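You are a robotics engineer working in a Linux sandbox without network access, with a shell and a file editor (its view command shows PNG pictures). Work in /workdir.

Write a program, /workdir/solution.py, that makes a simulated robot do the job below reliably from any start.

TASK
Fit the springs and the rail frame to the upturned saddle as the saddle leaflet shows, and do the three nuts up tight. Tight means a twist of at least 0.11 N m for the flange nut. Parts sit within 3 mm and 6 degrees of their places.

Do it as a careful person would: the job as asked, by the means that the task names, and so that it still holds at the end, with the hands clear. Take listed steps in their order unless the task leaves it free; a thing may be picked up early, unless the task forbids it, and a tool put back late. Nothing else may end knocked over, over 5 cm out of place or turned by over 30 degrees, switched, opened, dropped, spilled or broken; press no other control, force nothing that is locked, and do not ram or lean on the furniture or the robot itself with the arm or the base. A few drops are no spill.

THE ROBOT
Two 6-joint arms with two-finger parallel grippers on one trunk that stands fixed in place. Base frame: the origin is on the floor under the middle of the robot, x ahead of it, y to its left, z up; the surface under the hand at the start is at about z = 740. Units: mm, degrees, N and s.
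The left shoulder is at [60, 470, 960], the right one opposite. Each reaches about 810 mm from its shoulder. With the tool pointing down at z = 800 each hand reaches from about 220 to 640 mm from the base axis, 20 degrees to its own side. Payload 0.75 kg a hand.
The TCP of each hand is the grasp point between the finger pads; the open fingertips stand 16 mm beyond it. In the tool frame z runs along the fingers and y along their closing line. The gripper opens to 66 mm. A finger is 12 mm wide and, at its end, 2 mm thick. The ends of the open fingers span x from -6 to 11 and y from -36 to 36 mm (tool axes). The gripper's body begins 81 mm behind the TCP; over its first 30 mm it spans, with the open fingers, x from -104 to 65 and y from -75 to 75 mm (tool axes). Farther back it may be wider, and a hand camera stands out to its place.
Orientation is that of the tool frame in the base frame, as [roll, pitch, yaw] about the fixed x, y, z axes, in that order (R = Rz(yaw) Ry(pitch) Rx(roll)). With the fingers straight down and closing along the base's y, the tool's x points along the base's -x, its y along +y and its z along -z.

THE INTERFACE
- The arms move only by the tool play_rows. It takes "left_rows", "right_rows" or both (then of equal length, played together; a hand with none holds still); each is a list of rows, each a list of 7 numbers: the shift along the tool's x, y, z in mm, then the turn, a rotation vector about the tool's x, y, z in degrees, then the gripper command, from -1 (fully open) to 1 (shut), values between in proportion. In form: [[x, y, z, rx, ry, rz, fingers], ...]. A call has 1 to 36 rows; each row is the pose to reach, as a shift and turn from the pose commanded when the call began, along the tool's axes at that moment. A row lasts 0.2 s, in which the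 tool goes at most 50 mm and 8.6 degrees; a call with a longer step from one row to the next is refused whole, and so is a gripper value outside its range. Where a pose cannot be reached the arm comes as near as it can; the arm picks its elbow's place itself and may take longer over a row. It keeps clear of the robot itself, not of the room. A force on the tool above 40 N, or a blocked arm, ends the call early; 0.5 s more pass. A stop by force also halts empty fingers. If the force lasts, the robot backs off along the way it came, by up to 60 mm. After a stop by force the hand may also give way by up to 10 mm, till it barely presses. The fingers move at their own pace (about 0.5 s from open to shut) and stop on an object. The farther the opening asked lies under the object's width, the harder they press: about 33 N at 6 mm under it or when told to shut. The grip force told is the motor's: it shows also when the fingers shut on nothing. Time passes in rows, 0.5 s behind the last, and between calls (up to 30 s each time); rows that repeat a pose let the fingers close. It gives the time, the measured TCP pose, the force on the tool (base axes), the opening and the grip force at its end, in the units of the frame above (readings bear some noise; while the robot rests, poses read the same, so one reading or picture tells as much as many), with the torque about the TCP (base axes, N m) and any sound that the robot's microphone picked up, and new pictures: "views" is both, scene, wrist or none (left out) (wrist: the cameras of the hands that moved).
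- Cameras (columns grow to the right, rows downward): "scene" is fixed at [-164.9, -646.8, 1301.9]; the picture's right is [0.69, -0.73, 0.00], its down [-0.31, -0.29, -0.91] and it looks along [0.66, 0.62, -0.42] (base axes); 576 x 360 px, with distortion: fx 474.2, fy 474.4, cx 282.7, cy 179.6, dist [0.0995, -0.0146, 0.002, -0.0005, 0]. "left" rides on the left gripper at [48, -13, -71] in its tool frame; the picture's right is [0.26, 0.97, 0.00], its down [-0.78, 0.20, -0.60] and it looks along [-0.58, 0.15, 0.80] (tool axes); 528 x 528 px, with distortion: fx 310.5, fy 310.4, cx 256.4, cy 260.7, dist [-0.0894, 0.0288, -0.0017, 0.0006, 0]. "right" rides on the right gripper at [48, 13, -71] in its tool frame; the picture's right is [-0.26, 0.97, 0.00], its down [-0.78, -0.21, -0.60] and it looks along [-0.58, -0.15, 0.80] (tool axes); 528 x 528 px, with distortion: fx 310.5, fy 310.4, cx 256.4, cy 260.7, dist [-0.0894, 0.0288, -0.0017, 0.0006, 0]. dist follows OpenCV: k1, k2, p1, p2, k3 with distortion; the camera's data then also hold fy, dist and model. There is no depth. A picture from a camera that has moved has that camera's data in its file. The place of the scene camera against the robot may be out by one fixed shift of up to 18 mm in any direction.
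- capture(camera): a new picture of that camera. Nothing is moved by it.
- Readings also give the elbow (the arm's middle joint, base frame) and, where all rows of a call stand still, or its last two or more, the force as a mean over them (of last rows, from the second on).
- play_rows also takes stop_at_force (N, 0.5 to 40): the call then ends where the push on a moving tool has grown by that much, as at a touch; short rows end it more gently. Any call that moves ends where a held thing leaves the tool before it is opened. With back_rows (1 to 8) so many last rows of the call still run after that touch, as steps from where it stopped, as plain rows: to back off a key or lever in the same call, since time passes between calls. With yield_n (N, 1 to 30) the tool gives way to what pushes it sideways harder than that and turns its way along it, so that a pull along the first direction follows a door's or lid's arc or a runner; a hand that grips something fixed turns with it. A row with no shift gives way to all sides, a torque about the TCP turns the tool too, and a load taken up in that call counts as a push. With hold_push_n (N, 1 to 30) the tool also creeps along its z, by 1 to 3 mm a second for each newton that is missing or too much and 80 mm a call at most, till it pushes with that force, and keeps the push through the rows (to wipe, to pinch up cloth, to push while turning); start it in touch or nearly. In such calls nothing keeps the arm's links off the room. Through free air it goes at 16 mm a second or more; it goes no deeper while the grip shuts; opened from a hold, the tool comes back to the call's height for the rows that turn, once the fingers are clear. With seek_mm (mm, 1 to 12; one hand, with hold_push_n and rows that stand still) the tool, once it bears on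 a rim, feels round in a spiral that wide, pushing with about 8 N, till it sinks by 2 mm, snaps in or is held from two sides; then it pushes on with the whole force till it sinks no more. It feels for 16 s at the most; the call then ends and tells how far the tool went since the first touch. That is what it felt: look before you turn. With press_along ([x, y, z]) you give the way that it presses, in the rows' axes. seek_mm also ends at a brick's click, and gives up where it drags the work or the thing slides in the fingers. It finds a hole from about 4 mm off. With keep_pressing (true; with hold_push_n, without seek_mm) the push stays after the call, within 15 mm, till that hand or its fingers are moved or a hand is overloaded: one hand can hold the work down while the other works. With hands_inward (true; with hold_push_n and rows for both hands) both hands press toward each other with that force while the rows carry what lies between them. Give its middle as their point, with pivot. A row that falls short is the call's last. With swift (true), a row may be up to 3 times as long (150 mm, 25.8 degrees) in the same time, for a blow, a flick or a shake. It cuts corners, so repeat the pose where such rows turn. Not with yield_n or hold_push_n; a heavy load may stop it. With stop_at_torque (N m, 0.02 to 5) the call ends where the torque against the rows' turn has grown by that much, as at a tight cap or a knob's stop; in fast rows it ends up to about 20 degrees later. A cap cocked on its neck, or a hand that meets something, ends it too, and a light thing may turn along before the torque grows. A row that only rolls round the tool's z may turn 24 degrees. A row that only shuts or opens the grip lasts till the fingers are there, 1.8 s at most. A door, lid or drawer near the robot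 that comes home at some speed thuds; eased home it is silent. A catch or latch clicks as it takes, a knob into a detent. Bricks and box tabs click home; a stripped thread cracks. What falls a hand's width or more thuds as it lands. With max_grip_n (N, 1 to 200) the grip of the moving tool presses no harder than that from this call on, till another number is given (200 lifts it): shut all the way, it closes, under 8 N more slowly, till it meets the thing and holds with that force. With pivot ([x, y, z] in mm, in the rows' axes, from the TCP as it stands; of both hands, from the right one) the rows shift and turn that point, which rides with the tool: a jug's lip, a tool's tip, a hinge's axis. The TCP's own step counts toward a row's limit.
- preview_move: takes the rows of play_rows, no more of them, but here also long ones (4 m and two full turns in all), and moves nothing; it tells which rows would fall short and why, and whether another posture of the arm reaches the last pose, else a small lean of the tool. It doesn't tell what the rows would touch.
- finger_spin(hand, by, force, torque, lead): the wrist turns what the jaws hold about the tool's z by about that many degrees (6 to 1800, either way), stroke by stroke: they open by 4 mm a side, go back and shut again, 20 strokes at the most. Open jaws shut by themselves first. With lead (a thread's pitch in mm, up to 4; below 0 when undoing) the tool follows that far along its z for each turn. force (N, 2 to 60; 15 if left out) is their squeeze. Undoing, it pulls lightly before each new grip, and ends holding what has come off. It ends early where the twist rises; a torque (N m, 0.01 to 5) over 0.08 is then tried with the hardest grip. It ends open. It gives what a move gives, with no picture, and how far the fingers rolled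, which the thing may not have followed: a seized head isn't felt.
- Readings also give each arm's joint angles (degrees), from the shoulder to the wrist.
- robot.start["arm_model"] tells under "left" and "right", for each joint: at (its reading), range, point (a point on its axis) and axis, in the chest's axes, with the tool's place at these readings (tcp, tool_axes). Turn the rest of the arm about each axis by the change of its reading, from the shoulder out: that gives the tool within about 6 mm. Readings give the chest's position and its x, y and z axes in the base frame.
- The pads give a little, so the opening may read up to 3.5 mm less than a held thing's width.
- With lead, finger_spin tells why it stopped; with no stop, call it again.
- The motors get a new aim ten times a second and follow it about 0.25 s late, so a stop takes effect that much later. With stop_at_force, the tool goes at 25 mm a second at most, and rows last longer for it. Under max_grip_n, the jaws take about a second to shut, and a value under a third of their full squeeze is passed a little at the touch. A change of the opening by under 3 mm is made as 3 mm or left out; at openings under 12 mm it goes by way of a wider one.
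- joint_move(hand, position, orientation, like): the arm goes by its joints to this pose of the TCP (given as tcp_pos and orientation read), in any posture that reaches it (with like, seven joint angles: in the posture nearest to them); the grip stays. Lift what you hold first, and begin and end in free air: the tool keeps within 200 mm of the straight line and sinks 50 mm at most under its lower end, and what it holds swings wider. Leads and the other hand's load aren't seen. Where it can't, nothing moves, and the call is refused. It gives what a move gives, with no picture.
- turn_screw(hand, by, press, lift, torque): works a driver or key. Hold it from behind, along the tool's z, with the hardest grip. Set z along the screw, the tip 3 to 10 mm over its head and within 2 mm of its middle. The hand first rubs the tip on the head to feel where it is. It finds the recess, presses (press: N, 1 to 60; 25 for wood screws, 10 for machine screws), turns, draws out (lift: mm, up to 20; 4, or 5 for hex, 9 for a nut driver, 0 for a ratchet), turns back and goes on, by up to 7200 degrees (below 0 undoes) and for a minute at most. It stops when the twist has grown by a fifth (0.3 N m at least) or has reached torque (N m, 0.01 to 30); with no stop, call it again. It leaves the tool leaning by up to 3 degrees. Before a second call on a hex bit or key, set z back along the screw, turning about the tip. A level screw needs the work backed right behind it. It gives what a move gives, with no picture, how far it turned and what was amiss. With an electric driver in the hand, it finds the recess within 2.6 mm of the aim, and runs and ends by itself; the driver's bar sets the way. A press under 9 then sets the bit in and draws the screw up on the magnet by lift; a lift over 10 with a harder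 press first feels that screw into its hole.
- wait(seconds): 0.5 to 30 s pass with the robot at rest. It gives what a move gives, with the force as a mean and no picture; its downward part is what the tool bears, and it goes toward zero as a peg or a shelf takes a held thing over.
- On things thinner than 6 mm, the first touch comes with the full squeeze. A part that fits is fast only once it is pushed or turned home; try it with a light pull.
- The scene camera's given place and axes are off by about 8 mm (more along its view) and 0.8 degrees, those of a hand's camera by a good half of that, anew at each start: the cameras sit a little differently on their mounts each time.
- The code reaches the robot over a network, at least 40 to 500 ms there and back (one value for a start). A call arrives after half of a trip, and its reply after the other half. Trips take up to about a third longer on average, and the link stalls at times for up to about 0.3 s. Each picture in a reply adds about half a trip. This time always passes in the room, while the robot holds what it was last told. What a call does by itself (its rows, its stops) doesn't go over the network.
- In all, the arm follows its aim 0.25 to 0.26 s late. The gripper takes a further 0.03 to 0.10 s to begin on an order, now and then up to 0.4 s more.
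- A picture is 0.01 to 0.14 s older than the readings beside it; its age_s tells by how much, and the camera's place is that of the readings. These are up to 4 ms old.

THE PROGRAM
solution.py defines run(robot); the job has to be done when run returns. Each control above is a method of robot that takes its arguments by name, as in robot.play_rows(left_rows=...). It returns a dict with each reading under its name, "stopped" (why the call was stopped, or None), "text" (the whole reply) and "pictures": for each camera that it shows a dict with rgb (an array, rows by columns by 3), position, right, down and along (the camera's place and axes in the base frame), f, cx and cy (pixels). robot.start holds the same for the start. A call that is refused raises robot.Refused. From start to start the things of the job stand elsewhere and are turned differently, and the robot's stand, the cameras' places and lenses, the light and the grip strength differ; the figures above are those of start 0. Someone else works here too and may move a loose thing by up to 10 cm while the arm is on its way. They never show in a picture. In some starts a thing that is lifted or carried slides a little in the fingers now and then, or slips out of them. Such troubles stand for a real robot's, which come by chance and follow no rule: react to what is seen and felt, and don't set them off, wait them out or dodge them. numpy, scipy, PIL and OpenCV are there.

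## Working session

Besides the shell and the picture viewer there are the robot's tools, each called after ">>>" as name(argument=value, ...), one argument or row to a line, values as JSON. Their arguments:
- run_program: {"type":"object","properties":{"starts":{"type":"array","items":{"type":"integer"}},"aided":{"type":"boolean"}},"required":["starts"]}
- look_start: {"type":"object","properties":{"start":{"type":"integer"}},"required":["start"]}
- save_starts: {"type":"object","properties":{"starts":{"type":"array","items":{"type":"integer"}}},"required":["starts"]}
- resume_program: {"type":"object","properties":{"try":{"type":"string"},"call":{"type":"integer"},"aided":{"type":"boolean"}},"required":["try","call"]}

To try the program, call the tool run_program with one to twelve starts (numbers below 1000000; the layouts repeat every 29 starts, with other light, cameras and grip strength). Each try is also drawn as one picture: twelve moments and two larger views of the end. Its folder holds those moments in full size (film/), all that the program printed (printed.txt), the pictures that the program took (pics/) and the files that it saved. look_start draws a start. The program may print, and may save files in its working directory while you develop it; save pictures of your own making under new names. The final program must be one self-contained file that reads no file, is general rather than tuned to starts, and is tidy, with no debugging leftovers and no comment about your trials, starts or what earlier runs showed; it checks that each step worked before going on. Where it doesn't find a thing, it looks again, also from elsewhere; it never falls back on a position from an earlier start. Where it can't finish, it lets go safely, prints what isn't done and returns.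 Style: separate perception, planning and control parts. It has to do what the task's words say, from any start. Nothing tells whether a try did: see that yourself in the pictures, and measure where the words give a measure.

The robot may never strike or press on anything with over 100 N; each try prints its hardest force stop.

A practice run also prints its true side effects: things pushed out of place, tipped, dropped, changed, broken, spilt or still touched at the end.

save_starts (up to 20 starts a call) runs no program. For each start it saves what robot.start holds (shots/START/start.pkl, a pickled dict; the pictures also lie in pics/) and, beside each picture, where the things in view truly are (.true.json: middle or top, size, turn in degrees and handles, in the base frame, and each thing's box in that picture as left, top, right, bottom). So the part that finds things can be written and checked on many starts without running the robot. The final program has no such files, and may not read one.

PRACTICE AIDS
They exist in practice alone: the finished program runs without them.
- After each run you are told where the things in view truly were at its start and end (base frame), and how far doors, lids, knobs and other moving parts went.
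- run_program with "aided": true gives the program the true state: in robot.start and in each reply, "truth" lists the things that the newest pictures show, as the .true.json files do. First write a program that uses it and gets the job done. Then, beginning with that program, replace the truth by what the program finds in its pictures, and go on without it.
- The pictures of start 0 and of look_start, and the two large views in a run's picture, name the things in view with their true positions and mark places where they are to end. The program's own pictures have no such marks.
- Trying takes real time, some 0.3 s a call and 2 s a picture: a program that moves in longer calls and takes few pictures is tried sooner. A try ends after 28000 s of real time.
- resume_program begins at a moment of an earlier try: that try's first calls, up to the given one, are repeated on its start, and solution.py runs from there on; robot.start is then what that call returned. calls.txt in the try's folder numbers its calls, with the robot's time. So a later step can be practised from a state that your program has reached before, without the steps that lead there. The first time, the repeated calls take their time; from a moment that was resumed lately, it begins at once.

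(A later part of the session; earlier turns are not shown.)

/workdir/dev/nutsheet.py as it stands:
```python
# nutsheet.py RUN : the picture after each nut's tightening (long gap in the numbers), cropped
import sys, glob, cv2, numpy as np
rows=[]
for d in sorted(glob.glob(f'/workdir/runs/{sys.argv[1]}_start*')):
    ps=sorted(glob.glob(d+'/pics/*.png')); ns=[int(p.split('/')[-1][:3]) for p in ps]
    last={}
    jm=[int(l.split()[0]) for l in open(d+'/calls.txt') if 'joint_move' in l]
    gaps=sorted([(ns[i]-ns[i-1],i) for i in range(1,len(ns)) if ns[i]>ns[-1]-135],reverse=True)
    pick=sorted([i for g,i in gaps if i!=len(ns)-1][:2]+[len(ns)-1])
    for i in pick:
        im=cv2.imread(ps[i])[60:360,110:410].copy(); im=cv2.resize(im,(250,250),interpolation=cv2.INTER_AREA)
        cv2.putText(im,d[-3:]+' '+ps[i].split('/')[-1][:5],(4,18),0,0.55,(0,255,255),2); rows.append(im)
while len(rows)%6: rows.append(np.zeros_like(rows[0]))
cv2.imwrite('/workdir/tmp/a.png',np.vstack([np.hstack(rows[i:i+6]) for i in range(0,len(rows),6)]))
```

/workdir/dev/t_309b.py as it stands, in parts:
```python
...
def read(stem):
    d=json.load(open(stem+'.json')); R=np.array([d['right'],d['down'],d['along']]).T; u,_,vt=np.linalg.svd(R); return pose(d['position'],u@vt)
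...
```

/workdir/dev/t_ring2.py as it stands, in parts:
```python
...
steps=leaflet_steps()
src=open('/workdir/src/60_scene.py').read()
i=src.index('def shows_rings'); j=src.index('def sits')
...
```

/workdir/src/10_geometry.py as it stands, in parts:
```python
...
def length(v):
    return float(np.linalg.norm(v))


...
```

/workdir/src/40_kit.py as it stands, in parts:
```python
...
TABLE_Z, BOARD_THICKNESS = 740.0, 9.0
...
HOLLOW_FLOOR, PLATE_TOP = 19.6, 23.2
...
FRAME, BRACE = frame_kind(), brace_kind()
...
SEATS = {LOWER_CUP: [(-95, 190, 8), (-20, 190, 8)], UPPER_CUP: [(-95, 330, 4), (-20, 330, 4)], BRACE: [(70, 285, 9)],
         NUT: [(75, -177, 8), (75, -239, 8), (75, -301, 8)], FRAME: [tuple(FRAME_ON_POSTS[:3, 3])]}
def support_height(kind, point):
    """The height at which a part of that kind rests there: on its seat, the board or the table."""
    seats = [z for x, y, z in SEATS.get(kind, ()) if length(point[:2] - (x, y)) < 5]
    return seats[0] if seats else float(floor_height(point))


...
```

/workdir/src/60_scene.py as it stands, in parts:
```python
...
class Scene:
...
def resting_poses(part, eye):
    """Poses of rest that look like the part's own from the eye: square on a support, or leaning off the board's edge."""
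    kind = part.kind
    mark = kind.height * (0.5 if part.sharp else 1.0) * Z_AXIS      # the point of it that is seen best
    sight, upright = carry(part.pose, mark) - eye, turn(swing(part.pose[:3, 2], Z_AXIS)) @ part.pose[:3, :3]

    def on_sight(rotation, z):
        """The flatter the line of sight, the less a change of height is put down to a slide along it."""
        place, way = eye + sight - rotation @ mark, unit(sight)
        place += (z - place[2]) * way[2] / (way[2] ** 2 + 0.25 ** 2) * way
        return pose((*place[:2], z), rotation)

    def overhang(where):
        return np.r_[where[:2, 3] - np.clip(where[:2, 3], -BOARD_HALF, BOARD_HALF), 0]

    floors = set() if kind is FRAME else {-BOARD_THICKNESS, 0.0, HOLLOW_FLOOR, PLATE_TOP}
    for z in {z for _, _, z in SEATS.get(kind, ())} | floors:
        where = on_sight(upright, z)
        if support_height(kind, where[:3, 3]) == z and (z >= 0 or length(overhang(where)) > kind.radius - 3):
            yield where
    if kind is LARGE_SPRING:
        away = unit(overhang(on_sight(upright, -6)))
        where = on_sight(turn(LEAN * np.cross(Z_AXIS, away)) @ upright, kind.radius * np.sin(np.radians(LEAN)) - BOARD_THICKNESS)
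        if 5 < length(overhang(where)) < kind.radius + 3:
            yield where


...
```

```bash
cd /workdir && cat src/85_handling.py src/87_nuts.py
```

```text
# ======================================================================================
# Control: taking a part and putting it in its place
# ======================================================================================


class Handling:
    """One arm's work on one part, along a planned move."""

    # How far a part may sit off in the fingers, along and about the tool's axes: as taken, and after a slide.
    # A slide cannot be seen on a spring, which looks the same a coil further on, or on the small nut.
    USUAL_PLAY = [(1.0, 0.4, 1.0, 1.0, 2.5, 1.0), (3.0, 0.5, 3.0, 1.5, 8.0, 3.0)]
    PLAY = {NUT: [(0.6, 0.4, 0.5, 1.0, 1.0, 1.0)],
            **dict.fromkeys((LARGE_SPRING, NOSE_SPRING), [(0.3, 0.4, 0.3, 0.8, 0.3, 0.3)])}
    UNSEEN_SLIDE = 7.5

    def __init__(self, move):
        self.move, self.arm, self.scene, self.part = move, move.arm, move.arm.scene, move.source.part
        self.kind, self.grips = self.part.kind, move.source.grips
        self.steady_hold, self.anchor, self.place = None, None, None
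        self.aimed = move.source.where @ move.grip      # the tool's pose at the berth in hand

    # ---- taking

    def take(self):
        arm, part, grip = self.arm, self.part, self.move.grip
        part.pose = self.move.source.where
        arm.grip = -1.0
        self._resight(arm.travel(within_reach(arm, self._before_grip(55)), 25, look=True), 4.0)
        arm.grip = grip_for(self.grips.opening)
        cover = part.surface()[0][:, 2].max() - carry(part.pose @ grip, FINGERTIP)[2]
        self._resight(arm.go(self._before_grip(np.clip(cover + 5, 10, 18)), step=15, look=True), 1.5, close=True)
        target = part.pose @ grip
        for attempt in range(3):
            arm.go(target, step=8, learn=attempt == 0)
            if length((inverse(target) @ arm.tool)[:3, 3] * (0.8, 0.5, 1)) < 1.5:
                break
        arm.set_opening(0)
        self.scene.loose.remove(part)
        arm.held, arm.hold = part, inverse(arm.tool) @ part.pose
        arm.hold[1, 3] = inverse(grip)[1, 3]
        self.steady_hold = arm.hold
        self._check_grip()
        self._find_in_hand(arm.rise(30, look=True))

    def _before_grip(self, distance):
        """The tool that far from its grip: along the part's own axis if it stands, even aslant, else straight above."""
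        way = self.part.pose[:3, 2] if self.part.pose[2, 2] > 0.7 else Z_AXIS
        return shifted(self.part.pose @ self.move.grip, distance * way)

    def _resight(self, picture, doubt, close=False):
        fit = self.scene.pin_down(self.part, [picture], doubt)
        standing_spring = not self.part.sharp and not self.part.lying
        glinting = 0.2 if self.kind is NUT and self.part.lying else 0.1 * (close and standing_spring)
        if fit.share < self.part.least_share - glinting:
            raise Setback(f"the {self.kind.name} is not where it was")
        if self.part.sharp or standing_spring or unit(fit.pose[:3, 3] - picture.eye)[2] < -0.75:
            self.part.pose = fit.pose

    @property
    def gripped(self):
        return self.arm.held is self.part and -4.5 < self.arm.opening - self.grips.width < 3.0

    def _check_grip(self):
        if not self.gripped:
            raise Setback(f"the {self.kind.name} is not held rightly")

    def _find_in_hand(self, picture):
        """Measures how the part sits in the fingers, also if it has slid. Tells whether it was seen there."""
        arm = self.arm
        self._check_grip()
        tool = picture.pose @ inverse(arm.mount)
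        where = tool @ nudged(arm.hold, 0.5 * twist_between(arm.hold, self.steady_hold))

        def fit_within(sigmas):
            spread = np.kron(np.eye(2), tool[:3, :3]) * sigmas
            spread[:3] += np.radians(np.cross(spread[3:].T, where[:3, 3] - carry(tool, FINGERTIP))).T
            return fit_body(self.part.at(where), [picture], self.scene.bodies(), spread)

        fits = [fit_within(sigmas) for sigmas in self.PLAY.get(self.kind, self.USUAL_PLAY)]
        near, wide = fits[0], fits[-1]
        if wide.share > max(near.share + 0.12, self.kind.least_share) and wide.support > near.support:
            arm.hold = self.steady_hold = inverse(tool) @ wide.pose
        elif near.share > 0.8 * self.kind.least_share:
            arm.hold = inverse(tool) @ near.pose
        return max(near.share, wide.share) > 0.7 * self.kind.least_share

    # ---- putting

    def put_on(self, step):
        """Puts the part on the saddle and lets go. Gives a picture of the place."""
        try:
            self._head_for(self.scene.saddle, self.move.goal, step.gates[0] - step.drop + 18)
        finally:
            step.tried |= length(self._offset[:2]) < 60     # from here, a part that slips may fall onto its stud
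        for gate in step.gates:
            self._thread(gate - step.drop)
        self._lower(4.0)
        self._let_go()
        self.scene.saddle_touched()
        return self.arm.rise(35, look=True)

    def set_down(self, goal):
        """Stands the part on the board."""
        self._head_for(self.scene.board, goal, 40)
        self._align(9, 4.0)
        self._lower(1.0)
        self._let_go()
        self.scene.loose.append(self.part)
        self._resight(self.arm.rise(45, look=True), 2.0)

    def tip_out(self):
        """Lets the part go aslant just over the board, so that it falls on its other side."""
        self._head_for(self.scene.board, self.move.goal, 30)
        self.arm.go(self._tool_for(0), step=10)
        self._let_go()
        self.arm.rise(45)

    def _head_for(self, anchor, goal, height):
        self.anchor, self.place = anchor, inverse(anchor.pose) @ goal
        self.place = pose(self.place[:3, 3], turn(swing(self.place[:3, 2], Z_AXIS) * (anchor is self.scene.saddle))
                          @ self.place[:3, :3])
        self.aimed = goal @ self.move.grip
        self.arm.travel(self._tool_for(height * Z_AXIS), 12 if self.part.sharp else 18)

    def _goal(self, shift):
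        return shifted(self.anchor.pose @ self.place, shift)

    def _tool_for(self, shift):
        return within_reach(self.arm, self._goal(shift) @ inverse(self.arm.hold))

    @property
    def _where(self):
        return self.arm.tool @ self.arm.hold

    @property
    def _offset(self):
        """Of the held part from its place."""
        return self._where[:3, 3] - self._goal(0)[:3, 3]

    @property
    def _height(self):
        """Over its place, of whichever eye of the held part is the last to get onto its stud."""
        eyes = np.array(EYES.get(self.kind, [(0, 0, 0)]), float)
        return float(np.max((carry(self._where, eyes) - carry(self._goal(0), eyes))[:, 2] + eyes[:, 2]))

    def _align(self, height, tolerance, line=lambda height: height * Z_AXIS):
        """Brings the part to about a height over its place, and there onto a line that leads to it."""
        arm = self.arm
        picture = arm.go(self._tool_for(line(height)), step=10, look=True)
        for tries_left in range(5, -1, -1):
            self._find_in_hand(picture)
            miss = twist_between(self._where, self._goal(line(self._offset[2])))
            twist = miss[5] if self.kind.period > 60 else 0.0
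            posed = -2.5 < self._offset[2] - height < 4 and length(miss[3:5]) < 3
            if (posed and length(np.r_[miss[:2], twist]) < tolerance) or not tries_left:
                break
            if posed and length(miss[:2]) < 4:
                picture = arm.nudge(self._where[:3, 3], miss[:3], twist)
            else:
                picture = arm.go(self._tool_for(line(height)), step=10, look=True)
        if length(miss[:2]) > tolerance + 3:
            raise Setback(f"the {self.kind.name} cannot be brought over its place")

    def _thread(self, gate):
        """Gets the part over what it meets at the height `gate`, trying round about if it does not go.

        A spring that stops just over its place time after time is home, and has slid in the fingers.
        """
        arm, ahead = self.arm, bearing(-self.arm.tool[:3, 0])
        tolerance, search, passed, play = (0.7, 1.1, 3.5, 4.5) if self.part.sharp else (1.2, 2.2, 2.3, 7.0)
        asides = [np.zeros(3)] + [search * spin(2, ahead + angle)[:, 0] for angle in (0, 180, 60, 240, 120, 300)]
        for failures, aside in enumerate(asides):
            way = arm.dip_way(self._goal(gate * Z_AXIS)[:3, 3])
            self._align(gate + 4.5, tolerance, lambda height: aside + (gate - 1) * Z_AXIS + (gate - 1 - height) * way)
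            seen = self._dip(self._height - gate + 9)
            if seen and -passed <= self._height - gate < -1.2:
                seen = self._dip(8)
            home = not self.part.sharp and failures > 2 and self._height < self.UNSEEN_SLIDE
            if (home or (seen and self._height < gate - passed)) and length(self._offset[:2]) < play:
                return
            arm.rise(gate + 8 - self._offset[2])
        raise Setback(f"the {self.kind.name} does not go onto its stud")

    def _dip(self, depth):
        self.scene.saddle_touched()
        return self._find_in_hand(self.arm.dip(self._where[:3, 3], depth))

    def _lower(self, slack):
        """Lowers the part to its place, pushing a little more if it stops short."""
        for push in (0, 4):
            if self._offset[2] > slack * (0.5 if push == 0 else 1):
                self.scene.saddle_touched()
                self._find_in_hand(self.arm.go(self._tool_for(-push * Z_AXIS), step=6, learn=False, look=True))

    def _let_go(self):
        arm = self.arm
        self.part.pose = self._where
        arm.follow([arm.joints, arm.joints], learn=False)
        arm.set_opening(self.grips.opening)
        arm.held = None


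# ======================================================================================
# Control: running a nut down its stud and tightening it
# ======================================================================================


class Feel:
    """What a hand feels as it turns a nut on by small steps."""

    SLACK, SEATED, FIRM, TIGHT = 0.06, 0.13, 0.18, 0.25     # N m; a reading holds up to 0.1 of the wrist's own friction

    def __init__(self):
        self.twists, self.least_opening, self.prised = [0.0], np.inf, 0.0

    def note(self, arm):
        self.twists.append(arm.twist)
        self.least_opening = min(self.least_opening, arm.opening)
        self.prised = arm.opening - self.least_opening      # how far the nut's corners have forced the fingers apart

    @property
    def slack(self):
        steps = len(self.twists) - 1
        return steps >= 7 and np.mean(self.twists[-4:]) < (self.SLACK if steps < 20 else self.SEATED)

    @property
    def held_back(self):
        return self.prised > 0.45

    @property
    def outdone(self):
        """Whether the nut bears more twist than the hardest grip can pass on."""
        return self.prised > 0.65 and max(self.twists) > self.SEATED

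    @property
    def tight(self):
        return np.mean(self.twists[-2:]) > (self.FIRM if self.held_back else self.TIGHT)


class Tightening:
    """Turns a nut in strokes about its stud, taking a fresh grip on its flats for each."""

    def __init__(self, strokes, nut):
        self.strokes, self.nut, self.arm, self.scene = strokes, nut, strokes.arm, strokes.arm.scene
        tip = min(STUD_TIPS, key=lambda tip: length((tip - nut.place[:3, 3])[:2]))
        self.seat, self.aside, self.yaw = tip[2] - NUT_SEATS, np.zeros(3), strokes.first
        self.twist = 0.0        # the highest reading so far

    def run(self):
        self._approach()
        sweep, turned, misses = self.strokes.first - self.strokes.last, 0.0, 0
        while turned < 12 * 360 and misses < 8:
            start, careful = self.yaw, self._height < 1.3 * NUT_LEAD
            end = max(self.strokes.last, start - 120) if careful else self.strokes.last
            whole = self._stroke(end, 7.0 if careful else 9.0 + 0.035 * sweep)
            before, turned, gripped = turned, turned + start - self.yaw, self._gripped
            if gripped:
                self._nut_turned(start - self.yaw, not whole)
            else:
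                misses += 1
                self._move_nut(1.5 if self.arm.opening > NUT_FLATS else -1.0, 0)
            due = not whole or (self._height <= 0 and turned // 360 > before // 360)
            if gripped and not due:
                self._swing_back(look=careful or turned // 200 > before // 200)
                continue
            self._withdraw()
            self._approach()
            if due and self._tighten():
                return self._check_height(self._withdraw(look=True))
            misses += not whole
        raise Setback("a flange nut does not come to its seat")

    # ---- where the nut is

    @property
    def _height(self):
        return self.nut.place[2, 3] - self.seat

    @property
    def _gripped(self):
        return NUT_FLATS - 1.5 < self.arm.opening < NUT_FLATS + 3.2

    def _move_nut(self, rise, yaw):
        place = self.nut.place
        z = np.clip(place[2, 3] + rise, self.seat, self.seat + NUT_SEATS - NUT_SLIDES + 1)
        self.nut.place = flat_pose(*place[:2, 3], z, bearing(place[:3, 0]) + yaw)
        self.nut.pose = self.scene.saddle.pose @ self.nut.place

    def _nut_turned(self, angle, held_back):
        """A nut that held back lags the hand by about 10 degrees for each mm that it spreads the fingers."""
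        lag = np.clip(10 * (self.arm.opening - NUT_FLATS), 0, 25) if held_back else 0.0
        self._move_nut(-NUT_LEAD * (angle - lag) / 360, self.yaw + lag + 30 - bearing(self.nut.pose[:3, 0]))

    def _sight(self, picture, yaw_doubt):
        fit = fit_body(self.nut, [picture], self.scene.bodies(but=self.nut), np.diag([0.8, 0.8, 0.5, 0.5, 0.5, yaw_doubt]))
        if fit.share > 0.4:
            twist = twist_between(self.nut.pose, fit.pose)
            self.aside = 0.6 * twist[:3] * (1, 1, 0)
            self._move_nut(0, twist[5])

    def _check_height(self, picture):
        where = self.scene.find_on_saddle(self.nut, [picture])
        if where is not None and where[2, 3] - self.scene.saddle.pose[2, 3] - self.seat > 5.5:
            self._move_nut(where[2, 3] - self.nut.pose[2, 3] - 1.5, 0)
            raise Setback("a flange nut is stuck above its seat")

    def _first_flats(self):
        """The first yaw in the hand's swing at which the fingers lie on two flats."""
        first = self.strokes.first + self.strokes.SPARE
        return first - (first - bearing(self.nut.pose[:3, 0]) - 30) % 60

    # ---- moves

    def _tool(self, yaw, height=0.0):
        return pinch(self.nut.pose[:3, 3] + self.aside + (self.strokes.DEPTH + height) * Z_AXIS, yaw, self.strokes.pitch)

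    def _arc(self, end, rise=0.0):
        shares = np.linspace(0, 1, 2 + int(abs(end - self.yaw) / 4))[1:]
        return [self.arm.joints] + [self.arm.joints_for(self._tool(self.yaw + share * (end - self.yaw), share * rise))
                                    for share in shares]

    def _approach(self, yaw_doubt=15.0):
        arm = self.arm
        arm.grip, self.yaw = grip_for(self.strokes.OPENING), self._first_flats()
        arm.travel(self._tool(self.yaw, 24), 8)
        self._sight(arm.go(self._tool(self.yaw, 11), step=8, look=True), yaw_doubt)
        self.yaw = self._first_flats()
        arm.go(self._tool(self.yaw), step=5)
        self._centre()

    def _centre(self):
        for _ in range(2):
            target = self._tool(self.yaw)
            if length((inverse(target) @ self.arm.tool)[:3, 3] * (1, 0.6, 1)) > 2.3:
                self.arm.go(target, step=5, learn=False)

    def _stroke(self, end, swing_step):
        """Grips and turns. Tells whether the nut gave way all along."""
        middle = (self.yaw + end) / 2
        whole = self.arm.follow(self._arc(end, -NUT_LEAD * (self.yaw - end) / 360), swing_step=swing_step, opening=0,
                                learn=False, swift=True, stop_at_torque=Feel.SEATED)
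        self.yaw = middle + wrapped(bearing(-self.arm.tool[:3, 0]) - middle)
        self.scene.saddle_touched()
        return whole

    def _swing_back(self, look):
        start = self._first_flats()
        if not self.arm.follow(self._arc(start), swing_step=18, opening=self.strokes.OPENING, look=look, swift=True):
            raise Setback(f"the {self.arm.side} arm was stopped at a flange nut")
        self.yaw = start
        if look:
            self._sight(self.arm.see(), 3.0)
        self._centre()

    def _withdraw(self, look=False):
        self.arm.set_opening(self.strokes.OPENING)
        return self.arm.rise(22, look)

    def _bear_on(self):
        """Grips and turns on by small steps, until the feel is plain or the fingers near the nut's corners."""
        arm, start, feel = self.arm, self.yaw, Feel()
        arm.set_opening(0)
        self.scene.saddle_touched()
        while self._gripped and self.yaw > max(self.strokes.last - 6, start - 59) and not (feel.tight or feel.slack):
            arm.turn_on(arm.joints_for(self._tool(self.yaw - 3)) - arm.joints_for(self._tool(self.yaw)))
            self.yaw -= 3
            feel.note(arm)
            if feel.held_back and arm.opening > NUT_FLATS + 1.4:
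                break
        self._nut_turned(start - self.yaw, feel.held_back)
        self.twist = max(self.twist, *feel.twists)
        return feel

    def _tighten(self):
        """Bears on the nut until it feels tight, or outdoes the grip time after time. False if it is still slack."""
        outdone = 0
        for _ in range(14):
            feel = self._bear_on()
            outdone += feel.outdone
            if feel.tight or outdone > 3:
                return True
            self._withdraw()
            self._approach(3.0 if feel.held_back else 15.0)
            if feel.slack and not outdone:
                return False
        raise Setback("a flange nut does not come tight")
```

```bash
cd /workdir && cat src/90_job.py
```

```text
# ======================================================================================
# The job
# ======================================================================================


class Job:
    PATIENCE = 8        # setbacks in one step
    OVERVIEWS = [(450, 40), (450, -80), (450, 160), (520, 0), (400, -40)]       # base frame
    SIGHTS = {"left": [(-120, 130), (70, 130), (70, 310), (-120, 330)],
              "right": [(-120, -60), (80, -40), (70, -240), (-100, -300)]}
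    CLOSE_SIGHTS = [(x, y) for x, ys in ((-165, range(-360, 361, 144)), (-25, range(360, -361, -144)),
                                         (115, range(-360, 361, 144))) for y in ys]
    LOOKS = ((FRAME,), (LARGE_SPRING,), (LOWER_CUP, UPPER_CUP), (BRACE,), (NOSE_SPRING,), (NUT,))

    def __init__(self, robot):
        self.scene = Scene()
        self.arms = [Arm(robot, side, self.scene) for side in ("left", "right")]
        self.steps, self.slack_nuts = leaflet_steps(), []
        self.handling, self.surveyed, self.trouble = None, False, None

    def undone(self):
        return ([f"the {step.name} is not fitted" for step in self.steps]
                + [f"the {step.name} is not tight" for step, _ in self.slack_nuts])

    def run(self):
        setbacks = 0
        while self.undone() and setbacks < self.PATIENCE:
            try:
                if setbacks:
                    self.recover()
                self.handling = None
                if self.steps:
                    self.fit_next(setbacks)
                else:
                    self.tighten_next(setbacks)
                setbacks = 0
            except (Setback, np.linalg.LinAlgError) as setback:
                print(f"Setback: {setback}.")
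                setbacks, self.surveyed = setbacks + 1, False
                if self.handling:
                    arm, aimed = self.handling.arm, self.handling.aimed
                    self.scene.shunned.append((arm, aimed))
                    self.trouble = on_floor(arm.tip if arm.held else carry(aimed, FINGERTIP))
        self.stand_clear()

    # ---- looking

    def orient(self, arm):
        """Finds the board from above, if the arm has lost it or not yet seen it."""
        if arm.oriented:
            return
        arm.errors = ArmErrors(arm.linkage, arm.mount, np.eye(4))
        known = [carry(inverse(other.errors.base), (-25, 20, 0))[:2] for other in self.arms if other.oriented]
        for index, (x, y) in enumerate(known + self.OVERVIEWS):
            tool = viewpoint(arm, np.array([x, y, TABLE_Z + 30]), 330, 20 * (index % 3))
            if tool is not None and not arm.oriented:
                arm.jump(tool)
                arm.look(place=False)
                arm.find_board()
        if not arm.oriented:
            raise Setback("the saddle cannot be found")

    def survey(self, effort, known=()):
        """Finds the loose parts anew; looks closer, and from other sides, while one that is needed is missing."""
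        pictures = []
        for arm in self.arms:
            self.make_room(arm)
            if not arm.oriented:
                self.orient(arm)
                pictures.append(arm.see())
            pictures += self.view(arm, [(x, y, 10) for x, y in self.SIGHTS[arm.side]], 300, 0)
        trouble = self.trouble if effort else None
        if trouble is not None:
            pictures += self.close_views(trouble)
        self.scene.loose = list(known)
        self.list_parts(pictures, trouble)
        for arm, sign in zip(self.arms, (1, -1)):
            if any(self.missing(kinds) > 0 for kinds in self.LOOKS):
                self.make_room(arm)
                sights = [(x, y, 10) for x, y in self.CLOSE_SIGHTS if sign * y > 0]
                pictures = pictures[-14:] + self.view(arm, sights, 230, (30, -30, 0)[effort % 3])
                self.list_parts(pictures, None)
        self.surveyed = True

    def list_parts(self, pictures, trouble):
        """Lists the needed parts that the pictures show plainly; for the rest, looks closely wherever they may be."""
        scene = self.scene
        leads = {kinds: scene.discover(kinds[0], pictures, self.missing(kinds)) for kinds in self.LOOKS if self.missing(kinds) > 0}
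        for kinds, guesses in leads.items():
            for guess in guesses[:self.missing(kinds) + 1]:
                if self.missing(kinds) > 0 and not scene.overlaps(guess):
                    pictures = pictures + self.close_views(guess.middle)
                    scene.discover_near(kinds[0], pictures, self.missing(kinds), guess.middle, 45)
            if self.missing(kinds) > 0 and trouble is not None:
                scene.discover_near(kinds[0], pictures, self.missing(kinds), trouble, 110)

    def close_views(self, point):
        """Pictures of a point from above and from two sides."""
        for arm in sorted(self.arms, key=lambda arm: length(arm.shoulder - point) + length(arm.tip - point) / 2):
            self.make_room(arm)
            self.orient(arm)
            pictures = [picture for turn_by, lean in ((-55, 15), (0, -5), (55, 15))
                        for picture in self.view(arm, [point], 190, turn_by, lean)]
            if pictures:
                return pictures
        return [arm.look()]

    def view(self, arm, points, distance, turn_by=0.0, lean=-5.0):
        tools = [viewpoint(arm, np.array(point, float), distance, turn_by, lean) for point in points]
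        balls, arm.grip = self.scene.obstacles(), -1.0
        return [arm.travel(tool, 15, look=True) for tool in tools
                if tool is not None and clearance(arm.hand, tool, (FULL_OPENING,), balls) > 12]

    def inspect(self, part):
        """Looks closely, from several sides, for a part that may be on the saddle. Gives its pose, or None."""
        where, top = None, part.top
        if not part.sharp:
            return self.scene.find_on_saddle(part, self.close_views(top))
        arms = sorted(self.arms, key=lambda arm: length(arm.tip - top))
        for arm, (distance, turn_by) in itertools.product(arms, ((165, 0), (185, 45))):
            self.make_room(arm)
            self.orient(arm)
            for picture in self.view(arm, [top], distance, turn_by):
                seen = self.scene.find_on_saddle(part, [picture])
                if seen is not None and sits(seen, part.pose):
                    return seen
                if seen is not None and seen[2, 3] > part.pose[2, 3] - 2:
                    where = seen
        return where

    def missing(self, kinds):
        return sum(step.kind in kinds for step in self.steps) - sum(part.kind in kinds for part in self.scene.loose)

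    # ---- working

    def fit_next(self, effort):
        step, misplaced = self.steps[0], []
        if step.tried and effort:
            part = Part(step.kind, self.scene.saddle.pose @ step.place)
            part.pose = self.inspect(part)
            if self.accept(step, part):
                return
            misplaced = [] if part.pose is None else [part]
        if not self.surveyed or not any(part.kind is step.kind for part in self.scene.loose):
            self.survey(effort, misplaced)
        part, picture = self.bring(step, misplaced or self.parts_for(step))
        part.pose = shifted(part.pose, (self.scene.saddle.pose @ step.place - part.pose)[:3, 3])
        part.pose = self.scene.find_on_saddle(part, [picture] + ([] if part.sharp else self.close_views(part.top)))
        if not self.accept(step, part):
            raise Setback(f"the {step.name} is not seen in its place")

    def parts_for(self, step):
        """The loose parts that will do for a step; if none lies the right way up, one is turned over."""
        kinds = next(kinds for kinds in self.LOOKS if step.kind in kinds)
        for _ in range(4):
            parts = [part for part in self.scene.loose if part.kind is step.kind and part.upright]
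            spares = [part for part in self.scene.loose
                      if part.kind is step.kind or (part.kind in kinds and self.missing([part.kind]) < 0)]
            if parts:
                return parts
            move = plan_tipping(self.scene, self.arms, [part for part in spares if part.kind in TIPPING_GRIPS])
            if move is None:
                break
            self.take(move).tip_out()
            spot = on_floor(move.goal[:3, 3])
            self.scene.discover_near(kinds[0], self.close_views(spot), 1, spot, 70)
        raise Setback(f"no {step.kind.name} is found that can be put the right way up")

    def bring(self, step, parts):
        """Puts one of the parts on the saddle, if need be by way of rests on the board. Gives it, and a picture of it."""
        for _ in range(4):
            place = raised(self.scene.saddle.pose @ step.place, step.drop)
            plan = plan_move(self.scene, self.arms, parts, place, step.gates[0] + 12)
            if plan is None:
                break
            move, direct = plan
            handling = self.take(move)
            if direct:
                return handling.part, handling.put_on(step)
            handling.set_down(move.goal)
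        raise Setback(f"the {step.kind.name} cannot be brought to its place")

    def take(self, move):
        self.make_room(move.arm)
        self.handling = Handling(move)
        self.handling.take()
        return self.handling

    def accept(self, step, part):
        """Counts the step as done if the part was seen in its place, and tells whether it was."""
        if part.pose is None or not sits(part.pose, self.scene.saddle.pose @ step.place):
            return False
        self.scene.add_fitted(part, step.place)
        self.steps.remove(step)
        if part.kind is NUT:
            self.slack_nuts.append((step, part))
        return True

    def tighten_next(self, effort):
        step, nut = self.slack_nuts[0]
        for arm in self.arms:
            if not arm.oriented:
                self.make_room(arm)
                self.orient(arm)
        if effort and self.inspect(nut) is None:
            self.scene.fitted.remove(nut)
            self.trouble = on_floor(nut.middle)
            self.steps.append(self.slack_nuts.pop(0)[0])
            raise Setback(f"the {step.name} is not there any more")
        strokes = Strokes(self.scene, self.arms, nut)
        if np.isinf(strokes.cost):
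            raise Setback(f"the {step.name} cannot be reached")
        self.make_room(strokes.arm)
        tightening = Tightening(strokes, nut)
        tightening.run()
        self.slack_nuts.pop(0)
        print(f"The {step.name} is tight: the twist reads {tightening.twist:.2f} N m.")

    # ---- keeping out of the way

    def park(self, arm):
        home = tool_at(np.array([300.0, 380.0 if arm.side == "left" else -380.0, 990.0]), 0)
        if length((arm.linkage.tool(arm.joints) - home)[:3, 3]) < 60:
            return
        if arm.oriented:
            arm.travel(arm.errors.base @ home, 25)
        else:
            arm.jump(arm.errors.base @ home)

    def make_room(self, arm):
        for other in self.arms:
            if other is not arm:
                self.park(other)

    def recover(self):
        """Frees both hands and lifts them clear of the work."""
        for arm in self.arms:
            if arm.held and self.handling.gripped:
                arm.rise(max(140 - (arm.tool @ arm.hold)[2, 3], 12))
                self.orient(arm)
                self.set_aside(arm)
            elif arm.held or arm.grip > 0.9:
                arm.held = None
                arm.set_opening(min(arm.opening + 14, FULL_OPENING))
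            if arm.lag.astray or arm.tip[2] < 135:
                arm.rise(max(135 - arm.tip[2], 10))

    def set_aside(self, arm):
        move = self.handling.move

        def cost(berth):
            return berth.leaving[self.arms.index(arm), move.family] + length((berth.where[:3, 3] - arm.tip)[:2]) / 150

        berths = [berth.examine(self.scene) for berth in sorted(rests(self.scene, move.source), key=cost)[:6]]
        self.handling.set_down(move.goal_at(min(berths + [move.source], key=cost)))

    def stand_clear(self):
        for _ in range(3):
            try:
                self.recover()
                for arm in self.arms:
                    self.park(arm)
                return
            except (Setback, np.linalg.LinAlgError) as setback:
                print(f"Setback: {setback}.")


def run(robot):
    job = Job(robot)
    job.run()
    undone = job.undone()
    print("Not done: " + "; ".join(undone) + "." if undone else "The saddle is assembled and its three nuts are tight.")
```

```bash
cd /workdir && python3 - <<'E'
p='src/60_scene.py'
s=open(p).read()
old='''    floors = set() if kind is FRAME else {-BOARD_THICKNESS, 0.0, HOLLOW_FLOOR, PLATE_TOP}
    for z in {z for _, _, z in SEATS.get(kind, ())} | floors:
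        where = on_sight(upright, z)
        if support_height(kind, where[:3, 3]) == z and (z >= 0 or length(overhang(where)) > kind.radius - 3):
            yield where
'''
new='''    seats, floors = SEATS.get(kind, ()), set() if kind is FRAME else {-BOARD_THICKNESS, 0.0, HOLLOW_FLOOR, PLATE_TOP}
    for z in {top for _, _, top in seats} | floors:
        where = on_sight(upright, z)
        inside_seat = any(z < top and length(where[:2, 3] - (x, y)) < 15 for x, y, top in seats)
        inside_board = z < 0 and length(overhang(where)) <= kind.radius - 3
        if support_height(kind, where[:3, 3]) == z and not (inside_seat or inside_board):
            yield where
'''
assert old in s
open(p,'w').write(s.replace(old,new))
E
cd dev && python3 t_309b.py
```

```text
     fit share 0.70 n 68 at [75.8 -174.5 5.8]
     fit share 0.56 n 67 at [75.8 -175.6 8.0]
(0, 0, 0) 202 -> [75.8 -175.6 8.0] 0.56
     fit share 0.53 n 66 at [75.8 -174.2 7.6]
     fit share 0.52 n 66 at [75.7 -174.4 8.0]
(0, 0, 0) 203 -> [75.7 -174.4 8.0] 0.52
     fit share 0.70 n 68 at [75.9 -174.5 5.7]
     fit share 0.56 n 67 at [75.8 -175.6 8.0]
(0.5, 1, 0) 202 -> [75.8 -175.6 8.0] 0.56
     fit share 0.54 n 66 at [75.8 -174.2 7.6]
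     fit share 0.52 n 66 at [75.7 -174.4 8.0]
(0.5, 1, 0) 203 -> [75.7 -174.4 8.0] 0.52
     fit share 0.70 n 68 at [75.8 -174.5 5.8]
     fit share 0.56 n 67 at [75.8 -175.6 8.0]
(-0.5, -1, 0) 202 -> [75.8 -175.6 8.0] 0.56
     fit share 0.54 n 66 at [75.8 -174.3 7.6]
     fit share 0.52 n 66 at [75.7 -174.4 8.0]
(-0.5, -1, 0) 203 -> [75.7 -174.4 8.0] 0.52
     fit share 0.70 n 68 at [75.9 -174.5 5.7]
     fit share 0.56 n 67 at [75.8 -175.6 8.0]
(0, 2, 0) 202 -> [75.8 -175.6 8.0] 0.56
     fit share 0.53 n 66 at [75.8 -174.3 7.6]
     fit share 0.52 n 66 at [75.7 -174.4 8.0]
(0, 2, 0) 203 -> [75.7 -174.4 8.0] 0.52
```

```bash
cd /workdir && python3 dev/nutsheet.py 055 && ls runs | tail -30
```

```text
050_start297
050_start298
051_start291
052_start291
053_start291
054_start260
054_start291
054_start299
054_start300
054_start301
054_start302
054_start303
054_start304
054_start305
054_start306
054_start307
054_start308
055_start309
055_start310
055_start311
055_start312
055_start313
055_start314
055_start315
055_start316
055_start317
055_start318
055_start319
055_start320
056_start309
```

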